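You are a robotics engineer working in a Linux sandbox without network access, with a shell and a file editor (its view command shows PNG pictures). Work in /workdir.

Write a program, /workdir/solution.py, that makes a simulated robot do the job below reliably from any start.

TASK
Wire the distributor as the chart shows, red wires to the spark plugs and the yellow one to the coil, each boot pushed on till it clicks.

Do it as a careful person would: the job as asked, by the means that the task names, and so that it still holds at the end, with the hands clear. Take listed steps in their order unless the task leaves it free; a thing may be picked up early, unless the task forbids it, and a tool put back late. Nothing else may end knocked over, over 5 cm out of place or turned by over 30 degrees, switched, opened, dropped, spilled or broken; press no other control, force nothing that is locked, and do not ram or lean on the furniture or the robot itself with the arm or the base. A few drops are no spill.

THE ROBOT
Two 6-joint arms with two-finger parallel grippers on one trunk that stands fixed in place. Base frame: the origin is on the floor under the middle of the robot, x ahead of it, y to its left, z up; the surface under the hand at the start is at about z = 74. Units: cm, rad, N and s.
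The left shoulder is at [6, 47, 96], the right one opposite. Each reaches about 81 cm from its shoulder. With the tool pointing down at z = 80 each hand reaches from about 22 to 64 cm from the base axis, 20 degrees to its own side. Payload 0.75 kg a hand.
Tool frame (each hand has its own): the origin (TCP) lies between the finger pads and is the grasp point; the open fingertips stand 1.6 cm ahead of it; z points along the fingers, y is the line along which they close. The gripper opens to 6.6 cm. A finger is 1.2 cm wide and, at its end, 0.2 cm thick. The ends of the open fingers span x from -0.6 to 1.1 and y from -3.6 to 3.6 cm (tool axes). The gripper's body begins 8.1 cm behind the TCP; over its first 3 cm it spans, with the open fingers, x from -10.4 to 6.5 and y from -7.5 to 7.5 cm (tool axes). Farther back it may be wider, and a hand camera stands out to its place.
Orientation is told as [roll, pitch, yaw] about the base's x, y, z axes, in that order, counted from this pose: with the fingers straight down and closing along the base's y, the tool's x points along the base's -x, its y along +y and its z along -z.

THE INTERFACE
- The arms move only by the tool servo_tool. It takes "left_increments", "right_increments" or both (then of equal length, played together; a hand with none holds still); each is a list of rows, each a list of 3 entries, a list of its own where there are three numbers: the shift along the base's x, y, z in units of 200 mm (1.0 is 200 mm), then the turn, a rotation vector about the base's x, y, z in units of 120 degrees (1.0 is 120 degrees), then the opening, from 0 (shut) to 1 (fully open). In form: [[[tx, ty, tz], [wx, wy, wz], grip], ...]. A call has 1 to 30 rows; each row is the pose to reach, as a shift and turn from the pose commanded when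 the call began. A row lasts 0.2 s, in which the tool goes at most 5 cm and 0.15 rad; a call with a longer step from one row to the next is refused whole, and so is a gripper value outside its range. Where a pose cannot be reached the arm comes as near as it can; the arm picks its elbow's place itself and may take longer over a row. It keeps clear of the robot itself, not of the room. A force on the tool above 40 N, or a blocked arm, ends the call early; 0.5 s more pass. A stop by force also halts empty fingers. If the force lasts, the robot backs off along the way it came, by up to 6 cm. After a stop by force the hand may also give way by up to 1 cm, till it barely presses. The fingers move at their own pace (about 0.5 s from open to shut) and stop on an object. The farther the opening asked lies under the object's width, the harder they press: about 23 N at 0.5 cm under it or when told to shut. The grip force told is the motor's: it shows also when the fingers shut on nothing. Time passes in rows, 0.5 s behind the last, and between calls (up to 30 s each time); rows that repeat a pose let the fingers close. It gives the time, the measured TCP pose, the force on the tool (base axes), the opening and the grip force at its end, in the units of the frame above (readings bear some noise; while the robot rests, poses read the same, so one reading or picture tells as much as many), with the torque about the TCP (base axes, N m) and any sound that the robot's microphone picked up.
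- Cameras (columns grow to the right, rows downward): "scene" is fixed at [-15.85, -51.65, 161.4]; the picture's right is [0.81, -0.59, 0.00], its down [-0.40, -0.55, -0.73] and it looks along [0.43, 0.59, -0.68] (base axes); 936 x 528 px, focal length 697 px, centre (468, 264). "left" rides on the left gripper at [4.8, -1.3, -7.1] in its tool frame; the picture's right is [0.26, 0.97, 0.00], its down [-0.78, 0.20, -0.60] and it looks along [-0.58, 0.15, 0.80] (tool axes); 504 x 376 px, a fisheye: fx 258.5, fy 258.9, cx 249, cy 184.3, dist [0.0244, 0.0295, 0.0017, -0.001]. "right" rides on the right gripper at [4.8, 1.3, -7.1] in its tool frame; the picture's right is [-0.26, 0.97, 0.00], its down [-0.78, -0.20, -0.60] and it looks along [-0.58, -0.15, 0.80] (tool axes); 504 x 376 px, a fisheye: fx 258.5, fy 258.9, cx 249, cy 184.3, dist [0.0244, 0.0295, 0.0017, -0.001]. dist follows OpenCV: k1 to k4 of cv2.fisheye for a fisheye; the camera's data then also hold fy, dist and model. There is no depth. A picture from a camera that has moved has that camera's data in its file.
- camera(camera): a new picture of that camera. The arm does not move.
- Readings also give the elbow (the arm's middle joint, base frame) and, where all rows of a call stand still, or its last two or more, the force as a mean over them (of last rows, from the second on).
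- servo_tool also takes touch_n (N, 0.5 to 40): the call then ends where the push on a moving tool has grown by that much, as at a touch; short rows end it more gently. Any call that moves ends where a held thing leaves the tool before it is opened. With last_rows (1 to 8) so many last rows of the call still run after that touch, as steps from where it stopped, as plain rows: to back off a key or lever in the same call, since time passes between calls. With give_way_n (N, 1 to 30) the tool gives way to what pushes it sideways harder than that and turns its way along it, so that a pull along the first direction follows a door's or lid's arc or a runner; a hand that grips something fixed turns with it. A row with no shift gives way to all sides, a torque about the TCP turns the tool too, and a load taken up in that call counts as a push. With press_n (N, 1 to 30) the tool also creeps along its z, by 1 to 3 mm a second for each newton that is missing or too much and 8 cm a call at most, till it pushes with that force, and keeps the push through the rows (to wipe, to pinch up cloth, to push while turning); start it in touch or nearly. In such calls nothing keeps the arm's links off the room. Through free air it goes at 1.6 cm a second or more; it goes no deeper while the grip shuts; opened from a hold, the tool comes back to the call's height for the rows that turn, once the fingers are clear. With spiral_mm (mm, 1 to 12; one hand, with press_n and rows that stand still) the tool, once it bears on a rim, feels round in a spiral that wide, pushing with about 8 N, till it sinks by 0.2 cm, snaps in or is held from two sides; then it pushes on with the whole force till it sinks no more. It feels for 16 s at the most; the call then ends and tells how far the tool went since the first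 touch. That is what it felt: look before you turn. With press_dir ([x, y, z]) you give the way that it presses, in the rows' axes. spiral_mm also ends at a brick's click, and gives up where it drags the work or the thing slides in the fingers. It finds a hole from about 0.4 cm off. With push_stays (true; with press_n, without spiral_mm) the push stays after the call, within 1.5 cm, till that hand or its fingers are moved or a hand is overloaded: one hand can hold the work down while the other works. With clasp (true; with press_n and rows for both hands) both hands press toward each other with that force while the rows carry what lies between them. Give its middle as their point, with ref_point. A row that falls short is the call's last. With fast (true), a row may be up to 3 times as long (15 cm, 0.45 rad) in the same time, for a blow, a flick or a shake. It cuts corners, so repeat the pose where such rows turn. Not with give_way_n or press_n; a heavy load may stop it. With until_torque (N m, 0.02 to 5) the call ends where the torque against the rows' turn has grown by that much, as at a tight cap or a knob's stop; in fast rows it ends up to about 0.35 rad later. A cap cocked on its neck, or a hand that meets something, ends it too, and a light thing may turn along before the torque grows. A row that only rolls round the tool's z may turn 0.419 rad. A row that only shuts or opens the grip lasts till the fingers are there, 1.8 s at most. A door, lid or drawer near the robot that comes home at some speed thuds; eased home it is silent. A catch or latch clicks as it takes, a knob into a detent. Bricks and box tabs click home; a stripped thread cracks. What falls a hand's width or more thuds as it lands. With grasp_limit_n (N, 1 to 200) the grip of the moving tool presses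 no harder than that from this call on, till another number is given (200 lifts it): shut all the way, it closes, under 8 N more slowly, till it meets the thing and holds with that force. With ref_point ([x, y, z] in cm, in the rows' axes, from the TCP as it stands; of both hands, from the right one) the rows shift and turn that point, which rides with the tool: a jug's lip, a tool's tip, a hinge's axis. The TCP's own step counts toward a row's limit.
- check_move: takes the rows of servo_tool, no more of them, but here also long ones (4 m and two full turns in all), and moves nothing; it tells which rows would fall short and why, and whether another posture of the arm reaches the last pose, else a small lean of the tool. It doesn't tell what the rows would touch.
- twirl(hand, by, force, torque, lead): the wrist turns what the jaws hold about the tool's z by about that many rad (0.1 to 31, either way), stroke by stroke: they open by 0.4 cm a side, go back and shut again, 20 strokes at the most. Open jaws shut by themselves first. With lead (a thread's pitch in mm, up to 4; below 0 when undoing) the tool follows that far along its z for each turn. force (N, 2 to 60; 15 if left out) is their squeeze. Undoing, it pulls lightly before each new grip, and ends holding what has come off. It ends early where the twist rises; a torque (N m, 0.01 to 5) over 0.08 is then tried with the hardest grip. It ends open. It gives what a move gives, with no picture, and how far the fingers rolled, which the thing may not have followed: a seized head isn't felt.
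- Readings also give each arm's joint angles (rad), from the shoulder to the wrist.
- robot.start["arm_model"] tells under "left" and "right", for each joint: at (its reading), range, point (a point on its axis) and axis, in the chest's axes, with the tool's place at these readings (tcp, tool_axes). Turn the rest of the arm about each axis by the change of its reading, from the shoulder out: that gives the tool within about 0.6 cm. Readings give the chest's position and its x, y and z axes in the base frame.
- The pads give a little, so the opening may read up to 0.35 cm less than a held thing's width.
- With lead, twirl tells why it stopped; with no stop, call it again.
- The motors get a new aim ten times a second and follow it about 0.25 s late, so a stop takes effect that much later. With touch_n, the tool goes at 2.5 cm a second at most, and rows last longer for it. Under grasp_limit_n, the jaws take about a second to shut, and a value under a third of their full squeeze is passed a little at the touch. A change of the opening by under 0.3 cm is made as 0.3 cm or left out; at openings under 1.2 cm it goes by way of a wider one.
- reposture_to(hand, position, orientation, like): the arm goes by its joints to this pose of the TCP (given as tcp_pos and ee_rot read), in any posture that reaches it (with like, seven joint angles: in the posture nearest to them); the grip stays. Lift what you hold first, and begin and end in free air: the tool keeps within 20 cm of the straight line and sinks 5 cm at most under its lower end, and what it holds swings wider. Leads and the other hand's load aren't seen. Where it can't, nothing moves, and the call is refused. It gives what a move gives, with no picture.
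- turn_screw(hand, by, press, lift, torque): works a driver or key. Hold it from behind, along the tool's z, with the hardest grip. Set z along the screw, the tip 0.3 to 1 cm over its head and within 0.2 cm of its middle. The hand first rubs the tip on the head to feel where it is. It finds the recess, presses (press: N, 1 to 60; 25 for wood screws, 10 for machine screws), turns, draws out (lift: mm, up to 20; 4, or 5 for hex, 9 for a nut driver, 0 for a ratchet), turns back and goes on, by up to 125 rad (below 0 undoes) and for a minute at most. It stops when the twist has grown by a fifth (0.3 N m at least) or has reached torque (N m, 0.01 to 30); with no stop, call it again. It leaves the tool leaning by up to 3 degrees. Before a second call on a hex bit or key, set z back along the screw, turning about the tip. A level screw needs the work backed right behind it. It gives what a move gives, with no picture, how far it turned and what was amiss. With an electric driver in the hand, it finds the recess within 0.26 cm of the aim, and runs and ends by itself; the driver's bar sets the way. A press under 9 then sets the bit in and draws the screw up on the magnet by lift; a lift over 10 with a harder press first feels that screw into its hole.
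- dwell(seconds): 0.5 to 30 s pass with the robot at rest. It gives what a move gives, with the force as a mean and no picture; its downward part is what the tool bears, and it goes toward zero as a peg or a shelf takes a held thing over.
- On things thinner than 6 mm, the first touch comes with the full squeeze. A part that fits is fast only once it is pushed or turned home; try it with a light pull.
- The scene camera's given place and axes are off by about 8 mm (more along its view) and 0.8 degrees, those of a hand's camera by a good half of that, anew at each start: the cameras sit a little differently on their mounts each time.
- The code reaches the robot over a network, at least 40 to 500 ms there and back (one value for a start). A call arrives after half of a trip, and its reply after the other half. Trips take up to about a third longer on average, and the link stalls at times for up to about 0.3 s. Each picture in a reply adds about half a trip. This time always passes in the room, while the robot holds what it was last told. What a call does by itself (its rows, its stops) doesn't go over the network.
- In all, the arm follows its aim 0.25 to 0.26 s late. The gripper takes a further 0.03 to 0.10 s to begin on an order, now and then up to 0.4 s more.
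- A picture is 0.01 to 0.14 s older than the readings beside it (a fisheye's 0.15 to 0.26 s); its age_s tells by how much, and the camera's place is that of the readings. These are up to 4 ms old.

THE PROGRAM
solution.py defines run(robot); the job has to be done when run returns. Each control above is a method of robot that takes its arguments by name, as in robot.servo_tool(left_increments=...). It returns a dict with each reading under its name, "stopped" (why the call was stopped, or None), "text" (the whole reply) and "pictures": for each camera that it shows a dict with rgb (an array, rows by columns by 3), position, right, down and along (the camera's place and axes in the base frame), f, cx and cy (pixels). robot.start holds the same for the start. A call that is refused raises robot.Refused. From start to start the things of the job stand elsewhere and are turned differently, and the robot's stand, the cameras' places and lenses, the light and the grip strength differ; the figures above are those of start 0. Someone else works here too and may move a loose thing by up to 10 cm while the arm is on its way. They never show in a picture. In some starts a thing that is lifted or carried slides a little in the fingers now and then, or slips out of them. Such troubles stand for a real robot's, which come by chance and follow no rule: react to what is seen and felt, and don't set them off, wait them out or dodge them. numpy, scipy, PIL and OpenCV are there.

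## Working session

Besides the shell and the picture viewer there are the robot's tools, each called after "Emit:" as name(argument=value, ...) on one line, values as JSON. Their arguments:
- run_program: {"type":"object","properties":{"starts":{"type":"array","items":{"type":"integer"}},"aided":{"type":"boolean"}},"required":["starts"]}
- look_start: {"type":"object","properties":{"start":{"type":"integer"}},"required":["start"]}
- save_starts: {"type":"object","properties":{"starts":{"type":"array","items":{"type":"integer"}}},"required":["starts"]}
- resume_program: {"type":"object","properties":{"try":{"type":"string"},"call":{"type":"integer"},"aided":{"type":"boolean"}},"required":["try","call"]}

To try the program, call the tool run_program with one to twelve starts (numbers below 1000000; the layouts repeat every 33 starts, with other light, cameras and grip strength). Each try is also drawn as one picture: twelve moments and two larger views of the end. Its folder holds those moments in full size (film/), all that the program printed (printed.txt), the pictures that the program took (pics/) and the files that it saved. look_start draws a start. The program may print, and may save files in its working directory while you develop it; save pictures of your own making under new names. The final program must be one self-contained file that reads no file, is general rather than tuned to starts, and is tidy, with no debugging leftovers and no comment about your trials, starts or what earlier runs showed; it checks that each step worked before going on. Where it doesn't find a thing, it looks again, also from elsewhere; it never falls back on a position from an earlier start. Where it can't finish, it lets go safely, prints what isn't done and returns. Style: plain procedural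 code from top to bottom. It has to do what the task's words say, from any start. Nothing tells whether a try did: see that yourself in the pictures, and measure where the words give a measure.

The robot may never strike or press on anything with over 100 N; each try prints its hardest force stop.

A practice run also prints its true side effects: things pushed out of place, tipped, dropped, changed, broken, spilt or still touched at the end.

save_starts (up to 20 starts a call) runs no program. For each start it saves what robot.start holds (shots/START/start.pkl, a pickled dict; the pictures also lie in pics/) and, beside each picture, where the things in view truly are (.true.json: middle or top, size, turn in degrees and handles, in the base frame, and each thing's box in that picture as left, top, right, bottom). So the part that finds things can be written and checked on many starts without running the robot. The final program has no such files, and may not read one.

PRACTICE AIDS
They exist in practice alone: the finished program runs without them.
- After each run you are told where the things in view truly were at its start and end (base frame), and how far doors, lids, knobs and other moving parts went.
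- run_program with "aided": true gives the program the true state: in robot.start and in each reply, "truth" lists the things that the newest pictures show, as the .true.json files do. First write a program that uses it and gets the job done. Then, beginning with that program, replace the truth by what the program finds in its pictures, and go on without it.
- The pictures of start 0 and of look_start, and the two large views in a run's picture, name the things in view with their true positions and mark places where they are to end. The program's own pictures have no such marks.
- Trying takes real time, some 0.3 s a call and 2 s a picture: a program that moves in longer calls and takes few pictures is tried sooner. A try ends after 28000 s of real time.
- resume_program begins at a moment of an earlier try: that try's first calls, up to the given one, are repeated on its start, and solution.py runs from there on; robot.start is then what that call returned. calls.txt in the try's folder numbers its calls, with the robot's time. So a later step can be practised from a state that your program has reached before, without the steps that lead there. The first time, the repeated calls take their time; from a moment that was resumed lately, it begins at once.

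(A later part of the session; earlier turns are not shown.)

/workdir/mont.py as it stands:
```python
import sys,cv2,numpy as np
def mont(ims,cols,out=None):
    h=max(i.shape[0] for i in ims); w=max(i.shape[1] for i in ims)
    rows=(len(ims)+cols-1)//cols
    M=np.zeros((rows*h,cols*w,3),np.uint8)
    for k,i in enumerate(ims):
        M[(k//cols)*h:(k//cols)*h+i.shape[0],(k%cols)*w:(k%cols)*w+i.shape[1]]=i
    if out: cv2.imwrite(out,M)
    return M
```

```bash
cd /workdir; cat dev/camlib.py; cat dev/model.py; cat dev/par.json; cat dev/e5.py
```

```text
import sys; sys.path.insert(0,'/workdir/dev'); sys.path.insert(0,'/workdir')
from base import *
from mont import mont
import glob, json
def camRT(p): 
    R=np.array([p['right'],p['down'],p['along']],float).T
    u,_,vt=np.linalg.svd(R); return u@vt,np.array(p['position'],float)
def projc(p,X):
    X=np.asarray(X,float)
    if p.get('model')=='fisheye':
        r=np.hypot(X[...,0],X[...,1])+1e-9; th=np.arctan2(r,X[...,2]); k=p['dist']; t2=th*th
        s=th*(1+t2*(k[0]+t2*(k[1]+t2*(k[2]+t2*k[3]))))/r
        return np.stack([p['f']*s*X[...,0]+p['cx'],p['fy']*s*X[...,1]+p['cy']],-1)
    return np.stack([p['f']*X[...,0]/X[...,2]+p['cx'],p['f']*X[...,1]/X[...,2]+p['cy']],-1)
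def proj(p,X,RT=None):
    R,T=RT or camRT(p); return projc(p,(np.asarray(X,float)-T)@R)
def raysc(p,uv):
    uv=np.asarray(uv,float); x=(uv[...,0]-p['cx'])/p['f']; y=(uv[...,1]-p['cy'])/p.get('fy',p['f'])
    if p.get('model')=='fisheye':
        rd=np.hypot(x,y)+1e-9; th=rd.copy(); k=p['dist']
        for i in range(8):
            t2=th*th; th=th-(th*(1+t2*(k[0]+t2*(k[1]+t2*(k[2]+t2*k[3]))))-rd)/(1+t2*(3*k[0]+t2*(5*k[1]+t2*(7*k[2]+t2*9*k[3]))))
        return np.stack([np.sin(th)*x/rd,np.sin(th)*y/rd,np.cos(th)],-1)
    v=np.stack([x,y,np.ones_like(x)],-1); return v/np.linalg.norm(v,axis=-1,keepdims=True)
def rays(p,uv,RT=None):
    R,T=RT or camRT(p); return raysc(p,uv)@R.T
def tri(Os,Ds):
    A=np.zeros((3,3));b=np.zeros(3)
    for o,d in zip(Os,Ds): M=np.eye(3)-np.outer(d,d); A+=M; b+=M@o
    return np.linalg.solve(A,b)
def loadlog(run): return pickle.load(open(glob.glob(f'/workdir/runs/{run}*/log.pkl')[0],'rb'))
def pics(run):
    out=[]
    for tag,r in loadlog(run):
        if tag.startswith('cam'):
            c=tag.split(':')[1]; p=dict(r['pictures'][c]); p['name']=c; p['state']=r['state']; p['truth']=r.get('truth'); p['tag']=tag; out.append(p)
    return out
def loadpic(f):
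    p=json.load(open(f[:-4]+'.json')); p['rgb']=cv2.imread(f)[:,:,::-1].copy(); return p
from camlib import *
PAR=dict(bx0=-6.5,bx1=21.,by0=-18.,by1=18.,bz=75.6,hx0=8.6,hx1=20.6,hy0=-16.5,hy1=16.5,hz=81.2,
 gx0=14.6,gx1=20.4,gy0=-16.2,gy1=16.2,gz=81.9,cx0=14.9,cx1=20.1,cy0=-15.9,cy1=15.9,cz=85.2,cr=.7,
 ox=17.5,oy=8.2,orad=1.6,oz=86.2,sx=17.5,sd=1.1,sw=.15,sy0=-13.5,sy1=5.5,
 px=11.,pd=8.,py=0.,lx=10.3,ly=3.,lw=1.25,portz=78.2,porty=0.,portr=1.3,
 tr=2.62,capz=84.2,capr=5.,capz1=81.8,capr1=5.2,skr=5.35,skz0=81.,skz1=81.8,bodr=4.8,bodz=79.,
 colr=.85,seat=84.8,seatc=86.0,seatp=83.4,seatk=85.8,insr=.5,insh=1.3,conh=1.6,conr=.3,studr=.22,studh=2.2,hexr=.85,
 kx=-.5,ky=-12.4,kr=2.7,kz=84.2,ktr=2.55,ktz=85.,kb0=76.8,kb1=78.8,clx=-3.7,cly=.7,clw=.85,
 scx0=-5.,scx1=7.,scy=16.9,scr=.45,vy0=6.,vy1=7.,vr=2.,vz=79.,vx=0.)
MATS=['none','table','wood','metal','black','blue','white','maroon','brass','steel','red','yellow']
def engine(P):
    g=type('G',(),P); C=[];B=[]
    def post(x,y,z0,z1,r0,m,r1=None): C.append(((x,y,z0),(x,y,z1),r0,r0 if r1 is None else r1,m))
    B.append(((g.bx0,g.by0,74),(g.bx1,g.by1,g.bz),'wood'))
    B.append(((g.hx0,g.hy0,g.bz),(g.hx1,g.hy1,g.hz),'metal'))
    B.append(((g.gx0,g.gy0,g.hz),(g.gx1,g.gy1,g.gz),'black'))
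    r=g.cr; x0,x1,y0,y1,z=g.cx0+r,g.cx1-r,g.cy0+r,g.cy1-r,g.cz-r
    B+=[((x0,y0,g.gz),(x1,y1,g.cz),'blue'),((g.cx0,y0,g.gz+.3),(g.cx1,y1,z),'blue'),((x0,g.cy0,g.gz+.3),(x1,g.cy1,z),'blue')]
    for x in(x0,x1):
        C.append(((x,y0,z),(x,y1,z),r,r,'blue'))
        for y in(y0,y1): post(x,y,g.gz+.3,z,r,'blue')
    for y in(y0,y1): C.append(((x0,y,z),(x1,y,z),r,r,'blue'))
    post(g.ox,g.oy,g.cz,g.oz,g.orad,'black')
    for k in(-1,0,1): B.append(((g.sx+k*g.sd-g.sw,g.sy0,g.cz),(g.sx+k*g.sd+g.sw,g.sy1,g.cz+.1),'white'))
    posts=[(sx*g.tr,sy*g.tr,g.capz,g.seat,'maroon','maroon',g.colr) for sx in(-1,1) for sy in(-1,1)]+[(0,0,g.capz,g.seatc,'maroon','maroon',g.colr),(g.kx,g.ky,g.ktz,g.seatk,'maroon','maroon',g.colr)]
    for k in(-1.5,-.5,.5,1.5):
        y=g.py+k*g.pd; posts.append((g.px,y,g.hz,g.seatp,'steel','white',g.hexr))
        B.append(((g.lx-g.lw,y+g.ly-g.lw,g.hz),(g.lx+g.lw,y+g.ly+g.lw,g.hz+.02),'white'))
        C.append(((g.hx0-.03,y+g.porty,g.portz),(g.hx0,y+g.porty,g.portz),g.portr,g.portr,'black'))
    for x,y,z0,z,m0,m1,rr in posts:
        post(x,y,z0,z,rr,m0); post(x,y,z,z+g.insh,g.insr,m1); post(x,y,z+g.insh,z+g.conh,g.insr,m1,g.conr); post(x,y,z+g.conh,z+g.studh,g.studr,'brass')
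    post(0,0,g.skz1,g.capz,g.capr1,'maroon',g.capr); post(0,0,g.skz0,g.skz1,g.skr,'maroon'); post(0,0,g.bodz,g.skz0,g.bodr-1.5,'steel',g.bodr); post(0,0,g.bz,g.bodz,2.,'steel')
    B.append(((g.clx-g.clw,g.cly-g.clw,g.capz),(g.clx+g.clw,g.cly+g.clw,g.capz+.02),'white'))
    post(g.kx,g.ky,g.bz,g.kz,g.kr,'black'); post(g.kx,g.ky,g.kz,g.ktz,g.ktr,'maroon'); post(g.kx,g.ky,g.kb0,g.kb1,g.kr+.1,'steel')
    for x in(g.scx0,g.scx1):
        for y in(-g.scy,g.scy): post(x,y,g.bz,g.bz+.3,g.scr,'white')
    C.append(((g.vx,g.vy0,g.vz),(g.vx,g.vy1,g.vz),g.vr,g.vr,'brass'))
    return pack(C,B)
def pack(C,B):
    a=np.array([c[0] for c in C],float); b=np.array([c[1] for c in C],float); L=np.linalg.norm(b-a,axis=1)
    return dict(a=a,u=(b-a)/L[:,None],L=L,r0=np.array([c[2] for c in C]),r1=np.array([c[3] for c in C]),lo=np.array([x[0] for x in B],float).reshape(-1,3),hi=np.array([x[1] for x in B],float).reshape(-1,3),mat=np.array([MATS.index(c[-1]) for c in C+B]))
def cast(M,o,d):
    """first hit of rays d from o: distance, material"""
    w=o-M['a']; wz=(w*M['u']).sum(1); dz=d@M['u'].T; k=(M['r1']-M['r0'])/M['L']; rw=M['r0']+k*wz
    A=1-dz*dz*(1+k*k); Bh=d@w.T-dz*(wz+k*rw); Cc=(w*w).sum(1)-wz*wz-rw*rw
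    with np.errstate(all='ignore'):
        t=(-Bh-np.sqrt(Bh*Bh-A*Cc))/A; z=wz+t*dz
        T=np.where((z>=0)&(z<=M['L'])&(t>0),t,np.inf)
        for z,r in((0*wz,M['r0']),(M['L'],M['r1'])):
            t=(z-wz)/dz; T=np.where((t>0)&(t<T)&((w*w).sum(1)+2*t*(d@w.T)+t*t-z*z<r*r),t,T)
        t0=(M['lo']-o)/d[:,None]; t1=(M['hi']-o)/d[:,None]
        tn=np.minimum(t0,t1).max(2); tf=np.maximum(t0,t1).min(2)
        T=np.c_[T,np.where((tn<tf)&(tn>0),tn,np.inf)]
        i=T.argmin(1); t=T[np.arange(len(d)),i]; m=M['mat'][i]
        tt=(74-o[2])/d[:,2]; X=o+d*tt[:,None]
    miss=np.isinf(t); tab=miss&(tt>0)&(X[:,0]>-9)&(X[:,0]<27)&(np.abs(X[:,1])<30)
    return np.where(tab,tt,t),np.where(miss,tab*1,m)
def outline(M,o,counts=None,f=258.,gap=4.):
    """points and tangents on all edges and silhouettes"""
    X=[];T=[];cn=[];it=iter(counts or [])
    def num(length,at):
        n=next(it) if counts else int(np.clip(round(length*f/np.linalg.norm(at-o)/gap),1,40)); cn.append(n); return (np.arange(n)+.5)/n
    for a,u,L,r0,r1 in zip(M['a'],M['u'],M['L'],M['r0'],M['r1']):
        w=o-a; wz=w@u; e1=w-wz*u; dist=np.linalg.norm(e1); e1/=dist; e2=np.cross(u,e1)
        c=np.clip((r0+(r1-r0)/L*wz)/dist,-1,1); s=np.sqrt(1-c*c)
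        for sg in(-1,1):
            n=c*e1+sg*s*e2; p0=a+r0*n; p1=a+L*u+r1*n; t=num(L,a); X.append(p0+t[:,None]*(p1-p0)); T.append(np.tile(unit(p1-p0),(len(t),1)))
        for z,r in((0,r0),(L,r1)):
            t=num(6.28*r,a)*2*np.pi; cs,sn=np.cos(t)[:,None],np.sin(t)[:,None]
            X.append(a+z*u+r*(cs*e1+sn*e2)); T.append(cs*e2-sn*e1)
    for lo,hi in zip(M['lo'],M['hi']):
        for i in range(3):
            j,k=(i+1)%3,(i+2)%3
            for a in(lo,hi):
                for b in(lo,hi):
                    t=num(hi[i]-lo[i],(lo+hi)/2); p=np.zeros((len(t),3)); p[:,i]=lo[i]+t*(hi[i]-lo[i]); p[:,j]=a[j]; p[:,k]=b[k]; X.append(p); T.append(np.tile(np.eye(3)[i],(len(t),1)))
    return np.vstack(X),np.vstack(T),cn
def visible_edges(M,p,RT,gap=4.):
    R,o=RT; X,T,cn=outline(M,o,f=p['f'],gap=gap); H,W=p['rgb'].shape[:2]
    uv=proj(p,X,RT); t=proj(p,X+.01*T,RT)-uv; tl=np.linalg.norm(t,axis=1); n=t[:,::-1]*[1,-1]/(tl[:,None]+1e-9)
    dist=np.linalg.norm(X-o,axis=1)
    ok=((X-o)@R[:,2]>.3*dist)&(uv>4).all(1)&(uv[:,0]<W-5)&(uv[:,1]<H-5)&(tl*dist/p['f']>.002)
    i=np.flatnonzero(ok)
    ta,ma=cast(M,o,rays(p,uv[i]-.15*n[i],RT)); tb,mb=cast(M,o,rays(p,uv[i]+.15*n[i],RT))
    k=(ma!=mb)&(np.minimum(ta,tb)>dist[i]-.3); i,ma,mb=i[k],ma[k],mb[k]
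    k=(cast(M,o,rays(p,uv[i]-1.6*n[i],RT))[1]==ma)&(cast(M,o,rays(p,uv[i]+1.6*n[i],RT))[1]==mb)
    i=i[k]
    return dict(X=X[i],uv=uv[i],n=n[i],ma=ma[k],mb=mb[k],idx=i,cn=cn)
def overlay(p,uv,s=2,col=None,crop=None,g=.8):
    im=np.uint8(255*(cv2.resize(p['rgb'][:,:,::-1],None,fx=s,fy=s,interpolation=cv2.INTER_CUBIC)/255.)**g)
    for i,u in enumerate(uv): cv2.circle(im,(int(((u[0]+.5)*s-.5)*16),int(((u[1]+.5)*s-.5)*16)),14,(0,255,0) if col is None else col[i],-1,cv2.LINE_AA,4)
    if crop: im=im[crop[1]*s:crop[3]*s,crop[0]*s:crop[2]*s]
    return im
# look: log brightness, log R/G, log B/G : mean and spread
LOOK={'none':(0,0,0,9,9,9),'table':(0,0,0,.5,.1,.1),'wood':(-.1,.27,-.4,.5,.1,.17),'metal':(0,.02,-.03,.6,.1,.12),'black':(-1.4,0,0,.45,.18,.18),
'blue':(-.3,-.5,.5,.5,.22,.2),'white':(.45,.02,-.06,.35,.1,.12),'maroon':(-.5,.65,-.1,.5,.25,.13),'brass':(0,.22,-.8,.6,.17,.4),'steel':(-.1,0,0,.6,.13,.15),'red':(-.4,1.3,-.08,.6,.3,.2),'yellow':(.1,.18,-1.3,.5,.12,.4)}
LK=np.array([LOOK[m] for m in MATS])
def features(p):
    if 'feat' not in p:
        im=cv2.GaussianBlur(p['rgb'].astype(np.float32),(0,0),.6); s=im[::3,::3].reshape(-1,3)
        g=s[(s.max(1)<1.3*s.min(1))&(s.min(1)>60)&(s.max(1)<245)]
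        if len(g)<50: g=np.full((1,3),140.)
        wb=np.median(g/g.mean(1,keepdims=True),0); lev=np.median(g)
        b=im/wb+8
        p['feat']=np.dstack([np.log(b.mean(2)/(lev+8)),np.log(b[...,0]/b[...,1]),np.log(b[...,2]/b[...,1])]).astype(np.float32); p['flt']=im
    return p['feat']
def sample(im,uv):
    return cv2.remap(im,uv[...,0].astype(np.float32),uv[...,1].astype(np.float32),cv2.INTER_LINEAR,borderMode=cv2.BORDER_REPLICATE)
def match(p,e,reach,LK=LK):
    """offset along the normal to the real edge and its weight"""
    s=np.arange(-reach-2.5,reach+2.6,.5); P=e['uv'][:,None]+s[None,:,None]*e['n'][:,None]
    F=sample(features(p),P); C=sample(p['flt'],P)
    a,b=LK[e['ma']][:,None],LK[e['mb']][:,None]
    mis=lambda F,m:(((F-m[...,:3])/m[...,3:])**2).sum(-1)
    Fa,Fb=F[:,2:-8],F[:,8:-2]
    fit=np.exp(-.12*(mis(Fa,a)+mis(Fb,b)))
    known=((e['ma']>0)&(e['mb']>0))[:,None]
    swap=np.exp(-.12*(mis(Fa,b)+mis(Fb,a)))
    g=np.linalg.norm(C[:,6:-4]-C[:,4:-6],axis=2); step=np.linalg.norm((Fb-Fa)*[1,1.5,1.5],axis=2)
    peak=np.zeros(g.shape,bool); peak[:,1:-1]=(g[:,1:-1]>=g[:,:-2])&(g[:,1:-1]>g[:,2:])
    s=s[5:-5]
    score=peak*fit*fit/(fit+swap+1e-9)*np.clip(step/.5,0,1)*np.clip(g/10,0,1)*np.exp(-.5*(s/reach)**2)
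    j=np.clip(score.argmax(1),1,len(s)-2); i=np.arange(len(j))
    l,c,r=g[i,j-1],g[i,j],g[i,j+1]
    off=s[j]+.5*np.clip(.5*(l-r)/np.minimum(l-2*c+r,-1e-6),-.5,.5)
    w=score[i,j]*np.exp(.5*(s[j]/reach)**2)
    return off,np.where(w>.12,w,0)
def moveRT(RT,v):
    R,o=RT; return R@rotv(v[:3]),o+R@v[3:]
def pose_jac(p,RT,X,n):
    R,o=RT; Xc=(X-o)@R; u0=projc(p,Xc); G=np.stack([((projc(p,Xc+1e-3*np.eye(3)[k])-u0)*n).sum(1)/1e-3 for k in range(3)],1)
    return np.c_[np.cross(G,Xc),-G],u0
def track(M,p,RT,reaches=(8,5,3,2),sig=(.05,1.5)):
    RT0=RT; Pi=np.diag([1/sig[0]**2]*3+[1/sig[1]**2]*3)
    for reach in reaches:
        e=visible_edges(M,p,RT); off,w=match(p,e,reach); goal=e['uv']+off[:,None]*e['n']
        for it in range(5):
            J,u=pose_jac(p,RT,e['X'],e['n']); r=((goal-u)*e['n']).sum(1); c=reach*(.6 if it<2 else .3)
            W=w/(1+(r/c)**2)**2/(3*c*c)
            d=np.r_[logr(RT0[0].T@RT[0]),RT[0].T@(RT[1]-RT0[1])]
            H=(J.T*W)@J+Pi; RT=moveRT(RT,np.linalg.solve(H,(J.T*W)@r-Pi@d))
    good=(w>0)&(np.abs(r)<1)
    return RT,dict(e=e,r=r,w=w,good=good,H=H,goal=goal)
GROUP=np.array([0,1,2,1,3,4,1,5,6,1,7,6])
def classes(p):
    if 'cls' not in p:
        F=features(p); out=np.zeros(F.shape[:2]+(8,),np.float32)
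        for m in range(1,len(MATS)):
            l=LK[m].astype(np.float32); out[...,GROUP[m]]=np.maximum(out[...,GROUP[m]],np.exp(-.5*(((F-l[:3])/l[3:])**2).sum(2)))
        p['cls']=out/(out.sum(2,keepdims=True)+1e-3)
    return p['cls']
def surface(M,o,n=60):
    rng=np.random.default_rng(0); X=rng.uniform([-9,-21,74],[24,21,87],(6000,3)); d=X-o; d/=np.linalg.norm(d,axis=1)[:,None]
    t,m=cast(M,o,d); g=GROUP[m]; i=np.concatenate([np.flatnonzero(g==k)[:c] for k,c in((1,n),(2,n),(3,n//3),(4,n*3//2),(5,n))])
    return o+d[i]*t[i,None],g[i]
def colour_score(p,Xc,g,blur):
    C=classes(p); C=np.dstack([cv2.GaussianBlur(C[...,k],(0,0),blur) for k in range(6)]); H,W=C.shape[:2]
    uv=np.rint(projc(p,Xc)).astype(int); ok=(uv>=0).all(-1)&(uv[...,0]<W)&(uv[...,1]<H)&(Xc[...,2]>1)
    v=C[np.clip(uv[...,1],0,H-1),np.clip(uv[...,0],0,W-1),g]
    return np.where(ok,v,.1).mean(-1)
def rotz(a): return np.array([[np.cos(a),-np.sin(a),0],[np.sin(a),np.cos(a),0],[0,0,1]])
def to_engine(RT,E):
    Q=rotz(E[2]); return Q.T@RT[0],Q.T@(RT[1]-[E[0],E[1],0])
def find_engine(M,p):
    R,o=camRT(p); best=np.array([35,8,0.])
    for span,step,blur in(((18,20,.45),(2,2,.15),4),((2.4,2.4,.12),(.6,.6,.03),1.5)):
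        X,g=surface(M,to_engine((R,o),best)[1])
        ax=[best[i]+np.arange(-span[i],span[i]+1e-6,step[i]) for i in range(3)]
        xy=np.array([(x,y,0) for x in ax[0] for y in ax[1]])
        Xc=np.array([((X@rotz(a).T)[None]+xy[:,None]-o)@R for a in ax[2]],np.float32)
        S=colour_score(p,Xc,g,blur); i,j=np.unravel_index(S.argmax(),S.shape); best=np.array([xy[j,0],xy[j,1],ax[2][i]])
    return best,S.max()
def getP(): return {**PAR,**json.load(open('/workdir/dev/par.json'))}
{"bx0": -6.145732136155164, "bx1": 21.341559220944713, "by0": -17.876353473388594, "by1": 17.863614177916933, "bz": 75.9498201170425, "hx0": 8.371434644504895, "hx1": 20.83238763637843, "hy0": -16.55527822544459, "hy1": 16.62515688705163, "hz": 81.82833073186751, "gx0": 14.640999766570117, "gx1": 20.545123269511514, "gy0": -16.277744443243158, "gy1": 16.21172588982898, "gz": 82.421512614392, "cx0": 14.946402627728855, "cx1": 20.369316535780705, "cy0": -15.717854614415502, "cy1": 15.720713975901063, "cz": 85.89971685309543, "cr": 1.0017803074272107, "ox": 17.698992597355467, "oy": 8.032567565786827, "orad": 1.572857092192058, "oz": 86.63394529351375, "sx": 17.688044998888135, "sd": 1.0975457395788542, "sw": 0.17362260847940192, "sy0": -13.93185364861714, "sy1": 4.91757044313737, "px": 11.183553086593626, "pd": 8.0, "py": 0.010154247946846858, "lx": 10.296025976489384, "ly": 2.6202292547435793, "lw": 1.0661680771726556, "portz": 78.61874625284611, "porty": 0.005619192852722222, "portr": 1.4574798159586955, "tr": 2.5957610688254955, "capz": 84.0393475819965, "capr": 4.620570058012591, "capz1": 81.8, "capr1": 4.9848035772504415, "skr": 4.9507845688288, "skz0": 81.0136360125077, "skz1": 81.59655875487987, "bodr": 4.8, "bodz": 79.0, "colr": 0.8685335950861937, "seat": 84.8, "seatc": 85.99145072516451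, "seatp": 83.38089223489504, "seatk": 85.75292138990123, "insr": 0.5188711950364775, "insh": 1.0453451630568076, "conh": 1.4846011627979128, "conr": 0.2658759289784286, "studr": 0.26525528691513484, "studh": 2.0053055368133466, "hexr": 0.8140215227480511, "kx": -0.4900799443336863, "ky": -12.481530331868182, "kr": 2.66463256531267, "kz": 83.93014465380824, "ktr": 2.4622921534802518, "ktz": 84.34651734552828, "kb0": 76.9274655008643, "kb1": 78.8, "clx": -3.4643989891453626, "cly": 0.7158332630690991, "clw": 0.8138002242548042, "scx0": -4.985575155908706, "scx1": 6.992176285394092, "scy": 16.800430350732043, "scr": 0.35921369371219847, "vy0": 5.847900184695056, "vy1": 6.991848893301626, "vr": 1.7103034135422424, "vz": 79.09854651328405, "vx": -0.016759583723363815}def extra(r):
    return [l for l in r['text'].split('\n') if not l.startswith(('t:','left_','right_','chest','left joints','right joints'))]
def run(robot):
    D=Dev(robot); D.grip['left']=0
    D.r=robot.dwell(seconds=.5)
    T=np.array([28.8,17.8,86.5])
    def tb():
        D.cam('left'); b=near(D,D.pose('left')[0]); print(fmt(b),D.pose('left')[0],D.r['left_contact_force'],D.r['left_width'],extra(D.r)); return b
    for dz in (3.5,3.2,3.0):
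        b=tb(); D.rel('left',T+[0,0,dz]-b['centre'])
    b=tb(); D.cam('right')
    for i in range(14):
        e=(T-b['centre'])*.7
        D.rel('left',[e[0],e[1],-.4]); b=tb()
        if 'click' in D.r['text'] or D.r['stopped']: break
    D.cam('right')
    D.rel('left',[0,0,1.]); tb()
    D.rel('left',grip=.45,hold=2); tb()
    R=D.pose('left')[1]
    D.rel('left',-R[:,2]*6); tb(); D.cam('right'); D.keep(robot.dwell(seconds=3),'');D.cam('scene'); D.cam('left'); D.cam('right'); print([fmt(b) for b in D.boots()])
    D.save()
```

View /workdir/start0/pics/000_scene.png

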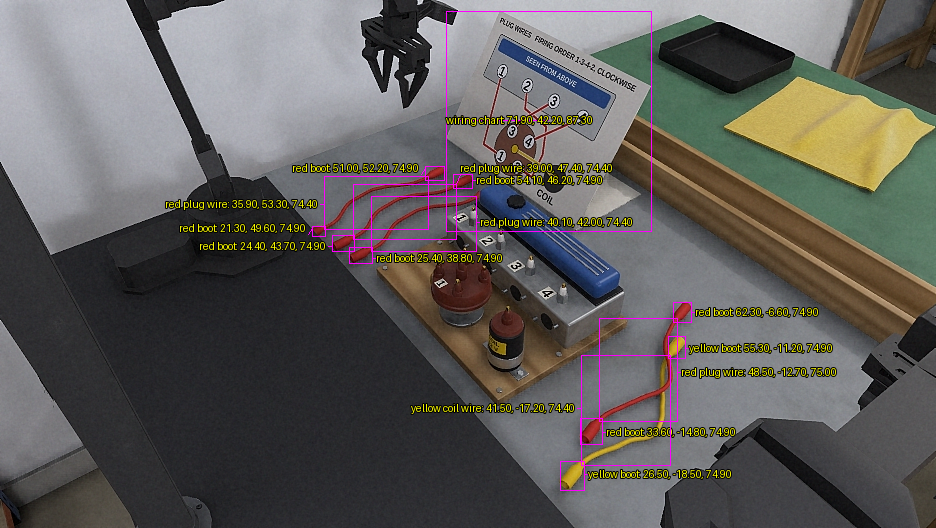

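```bash
cd /workdir; cat show.py mont.py mk.sh; ls runs runs/009*/ runs/009*/pics runs/008*/pics; cat dev/e4.py; cat runs/009*/printed.txt; cat runs/008*/printed.txt
```

```text
import sys,glob,os,cv2
from mont import *
# show.py run out cols scale ids...
run=sys.argv[1]; out=sys.argv[2]; cols=int(sys.argv[3]); sc=float(sys.argv[4])
d=glob.glob(f'runs/{run}*')[0]
fs=[]
for a in sys.argv[5:]:
    fs+=sorted(glob.glob(f'{d}/pics/*{a}*.png'))
ims=[]
for f in fs:
    im=cv2.imread(f); im=cv2.resize(im,None,fx=sc,fy=sc,interpolation=cv2.INTER_CUBIC if sc>1 else cv2.INTER_AREA)
    cv2.putText(im,os.path.basename(f)[:-4],(5,18),0,.55,(0,255,255),1); ims.append(im)
mont(ims,cols,f'v/{out}.png')
import sys,cv2,numpy as np
def mont(ims,cols,out=None):
    h=max(i.shape[0] for i in ims); w=max(i.shape[1] for i in ims)
    rows=(len(ims)+cols-1)//cols
    M=np.zeros((rows*h,cols*w,3),np.uint8)
    for k,i in enumerate(ims):
        M[(k//cols)*h:(k//cols)*h+i.shape[0],(k%cols)*w:(k%cols)*w+i.shape[1]]=i
    if out: cv2.imwrite(out,M)
    return M
#!/bin/bash
cat dev/base.py "$@" > solution.py
runs:
003_start0
004_start0
005_start0
006_start0
007_start0
008_start0
009_start0

runs/008_start0/pics:
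027_left.json
027_left.png
029_left.json
029_left.png
032_left.json
032_left.png
034_left.json
034_left.png
036_left.json
036_left.png
037_right.json
037_right.png
039_left.json
039_left.png
041_left.json
041_left.png
044_left.json
044_left.png
046_left.json
046_left.png
048_left.json
048_left.png
050_left.json
050_left.png
052_left.json
052_left.png
055_left.json
055_left.png
057_left.json
057_left.png
059_left.json
059_left.png
061_left.json
061_left.png
063_left.json
063_left.png
066_left.json
066_left.png
068_left.json
068_left.png
069_right.json
069_right.png
071_left.json
071_left.png
073_left.json
073_left.png
074_right.json
074_right.png
077_scene.json
077_scene.png

runs/009_start0/:
calls.txt
film
film.png
log.pkl
pics
printed.txt
solution.py

runs/009_start0/pics:
028_left.json
028_left.png
030_left.json
030_left.png
032_left.json
032_left.png
034_left.json
034_left.png
036_left.json
036_left.png
037_right.json
037_right.png
040_left.json
040_left.png
042_left.json
042_left.png
044_left.json
044_left.png
046_left.json
046_left.png
048_left.json
048_left.png
051_left.json
051_left.png
053_left.json
053_left.png
055_left.json
055_left.png
057_left.json
057_left.png
059_left.json
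059_left.png
062_left.json
062_left.png
064_left.json
064_left.png
066_left.json
066_left.png
068_left.json
068_left.png
069_right.json
069_right.png
071_left.json
071_left.png
074_left.json
074_left.png
076_left.json
076_left.png
077_right.json
077_right.png
080_scene.json
080_scene.png
081_left.json
081_left.png
082_right.json
082_right.png
def run(robot):
    D=Dev(robot); base=D.boots()
    c=np.array([24.7,38.8,74.9])
    R=ori(3,-35); z=R[:,2]
    D.go('left',c-z*9,R,it=1,grip=.5)
    D.go('left',c-z*3,R,it=2)
    D.go('left',c-z*1.05,R,it=2,step=1)
    r=D.rel('left',grip=0,hold=3)
    D.go('left',c+[6,0,12],R)
    D.go('left',c+[10,-4,24],ori(3,0))
    D.go('left',c+[8,-10,24],ori(0,55),astep=.08)
    D.go('right',[28,0,100],ori(70,30))
    D.go('right',[28,6,90],ori(75,45),it=2)
    T=np.array([28.9,16.9,86.5])
    D.go('left',T+[0,0,8],ori(0,55))
    for dz in (6,4.5,3.5,3.5):
        D.cam('left'); b=near(D,D.pose('left')[0]); print(fmt(b),D.pose('left')[0],D.q('left'))
        D.rel('left',T+[0,0,dz]-b['centre'])
    D.cam('left'); D.cam('right'); D.cam('scene'); b=near(D,D.pose('left')[0]); print(fmt(b),D.pose('left')[0])
    r=D.keep(robot.servo_tool(left_increments=[[[0,0,0],[0,0,0],0]]*3,press_n=20,press_dir=[0,0,-1],spiral_mm=5),'sp'); print(r['text'])
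    D.cam('left'); D.cam('right'); b=near(D,D.pose('left')[0]); print(fmt(b),D.pose('left')[0])
    D.save()
[28.8, 16.9, 89.9] y-88 t2 [26.81 15.93 89.67] [1.4, 0.3, 3.1] 1.71 []
[28.6, 17.8, 89.3] y-88 t3 [26.67 16.87 89.1 ] [1.0, -9.3, -5.3] 1.71 []
[28.7, 17.9, 89.5] y-88 t3 [26.77 16.91 89.32] [0.7, -7.9, -7.1] 1.71 []
[28.8, 17.9, 89.5] y-88 t3 [26.87 17.   89.34] [-0.6, -2.8, -7.4] 1.71 []
[28.8, 17.8, 89.5] y-88 t2 [26.87 16.86 89.37] [-1.1, -1.2, -1.2] 1.71 []
[28.9, 17.7, 89.6] y-88 t2 [26.91 16.72 89.38] [-2.0, -0.7, 2.5] 1.71 []
[28.9, 17.7, 89.3] y-88 t2 [26.92 16.72 89.12] [0.0, -1.7, 5.5] 1.71 []
[28.9, 17.7, 88.8] y-88 t2 [26.93 16.74 88.63] [0.1, -2.8, 5.2] 1.71 []
[28.8, 17.8, 88.4] y-88 t2 [26.83 16.89 88.25] [0.7, -2.1, 4.7] 1.71 []
[28.8, 17.8, 88.1] y-88 t2 [26.84 16.9  87.86] [-0.2, -2.2, 4.6] 1.71 []
[28.8, 17.6, 87.8] y-88 t2 [26.81 16.69 87.59] [0.6, -1.0, 4.8] 1.71 []
[28.8, 17.6, 87.7] y-88 t2 [26.78 16.67 87.41] [-1.9, -5.3, 7.5] 1.71 []
[28.8, 17.6, 87.5] y-88 t2 [26.77 16.71 87.2 ] [-1.8, -4.8, 11.7] 1.71 []
[28.8, 17.6, 87.4] y-89 t2 [26.78 16.72 87.08] [-4.1, -6.0, 14.5] 1.71 []
[28.9, 17.6, 86.9] y-89 t2 [26.81 16.75 86.6 ] [-1.8, -6.0, 11.5] 1.71 ['heard: snap']
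[28.9, 17.6, 86.9] y-89 t2 [26.81 16.75 86.56] [-2.3, -5.7, 18.3] 1.71 []
[28.9, 17.6, 86.9] y-89 t1 [26.82 16.76 86.53] [-1.3, -3.5, 21.9] 1.71 []
[28.9, 17.6, 86.9] y-89 t1 [26.83 16.75 86.26] [-3.5, -5.7, 23.1] 1.71 []
[28.9, 17.6, 86.9] y-89 t1 [26.8  16.77 86.26] [6.0, -15.3, 5.7] 1.71 []
[28.9, 17.6, 86.9] y-90 t0 [26.57 17.41 85.76] [1.5, -6.7, 3.0] 3.12 []
[28.9, 17.6, 86.9] y-92 t1 [21.74 18.06 88.07] [1.8, -5.5, -8.5] 3.0 []
['[28.9, 17.6, 86.9] y-92 t1', '[35.1, 40.7, 80.2] y64 t28', '[24.4, 43.7, 74.9] y-85 t90', '[54.1, 46.2, 74.9] y-85 t90', '[21.3, 49.6, 74.9] y-85 t90', '[51.0, 52.2, 74.9] y-85 t90', '[33.6, -14.8, 74.9] y-74 t90', '[62.3, -6.6, 74.9] y-75 t90', '[26.5, -18.5, 74.9] y-76 t90']
[28.8, 16.9, 89.9] y-88 t2 [26.83 15.93 89.69] [1.2, 0.3, 3.4] 1.71 []
[28.9, 17.8, 89.3] y-88 t3 [26.91 16.87 89.14] [0.7, -9.5, -4.7] 1.71 []
[29.0, 17.9, 89.5] y-88 t3 [27.02 16.93 89.35] [0.3, -7.9, -7.1] 1.71 []
[29.1, 18.0, 89.5] y-88 t3 [27.13 17.03 89.35] [-0.8, -5.3, -6.0] 1.71 []
[29.1, 17.8, 89.6] y-88 t2 [27.17 16.85 89.38] [-0.9, -2.8, 0.5] 1.71 []
[29.2, 17.7, 89.6] y-88 t2 [27.18 16.74 89.41] [-1.2, -4.3, 2.3] 1.71 []
[29.2, 17.6, 89.4] y-88 t2 [27.19 16.71 89.22] [0.0, -2.7, 3.8] 1.71 []
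[29.2, 17.6, 89.0] y-88 t2 [27.23 16.62 88.83] [-0.5, -2.0, 3.6] 1.71 []
[29.2, 17.6, 88.7] y-88 t2 [27.23 16.66 88.55] [-1.2, -2.1, 5.6] 1.71 []
[29.3, 17.6, 88.7] y-89 t1 [27.26 16.62 88.45] [-4.1, -0.1, 9.4] 1.71 []
[29.4, 17.6, 88.1] y-90 t8 [27.27 16.64 87.89] [-1.7, -1.9, 4.5] 1.71 []
[29.4, 17.6, 87.9] y-90 t8 [27.27 16.65 87.63] [-2.3, -1.3, 7.8] 1.71 []
[29.6, 17.6, 87.6] y-94 t21 [27.26 16.67 87.36] [-4.1, -1.6, 8.1] 1.67 []
[29.6, 17.6, 87.5] y-96 t22 [27.27 16.66 87.3 ] [-5.4, 0.2, 13.9] 1.67 []
[29.6, 17.6, 87.5] y-101 t23 [27.32 16.65 87.17] [-5.4, 5.8, 17.3] 1.63 []
[29.6, 17.6, 87.4] y-105 t22 [27.39 16.68 87.04] [-6.1, 8.3, 22.1] 1.6 []
[29.6, 17.6, 87.4] y-106 t21 [27.38 16.66 86.98] [-9.8, 9.3, 27.5] 1.6 []
[29.5, 17.6, 87.4] y-108 t19 [27.45 16.66 86.81] [-11.4, 13.1, 31.7] 1.6 []
[29.4, 17.7, 87.4] y-108 t16 [27.29 16.7  85.44] [-3.0, -0.3, 7.4] 2.96 []
[29.4, 17.7, 87.4] y-108 t16 [22.51 17.1  87.94] [1.5, -9.2, -7.3] 3.0 []
['[29.4, 17.7, 87.4] y-108 t16', '[24.4, 43.7, 74.9] y-85 t90', '[54.1, 46.2, 74.9] y-85 t90', '[21.3, 49.6, 74.9] y-85 t90', '[51.0, 52.2, 74.9] y-85 t90', '[33.6, -14.8, 74.9] y-74 t90', '[62.3, -6.6, 74.9] y-75 t90', '[26.5, -18.5, 74.9] y-76 t90']
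```

```bash
cd /workdir; python show.py 009 a 3 1.2 028_ 036_ 037_ 057_ 069_ 076_ 077_ 081_ 082_
```

```text
(no output)
```

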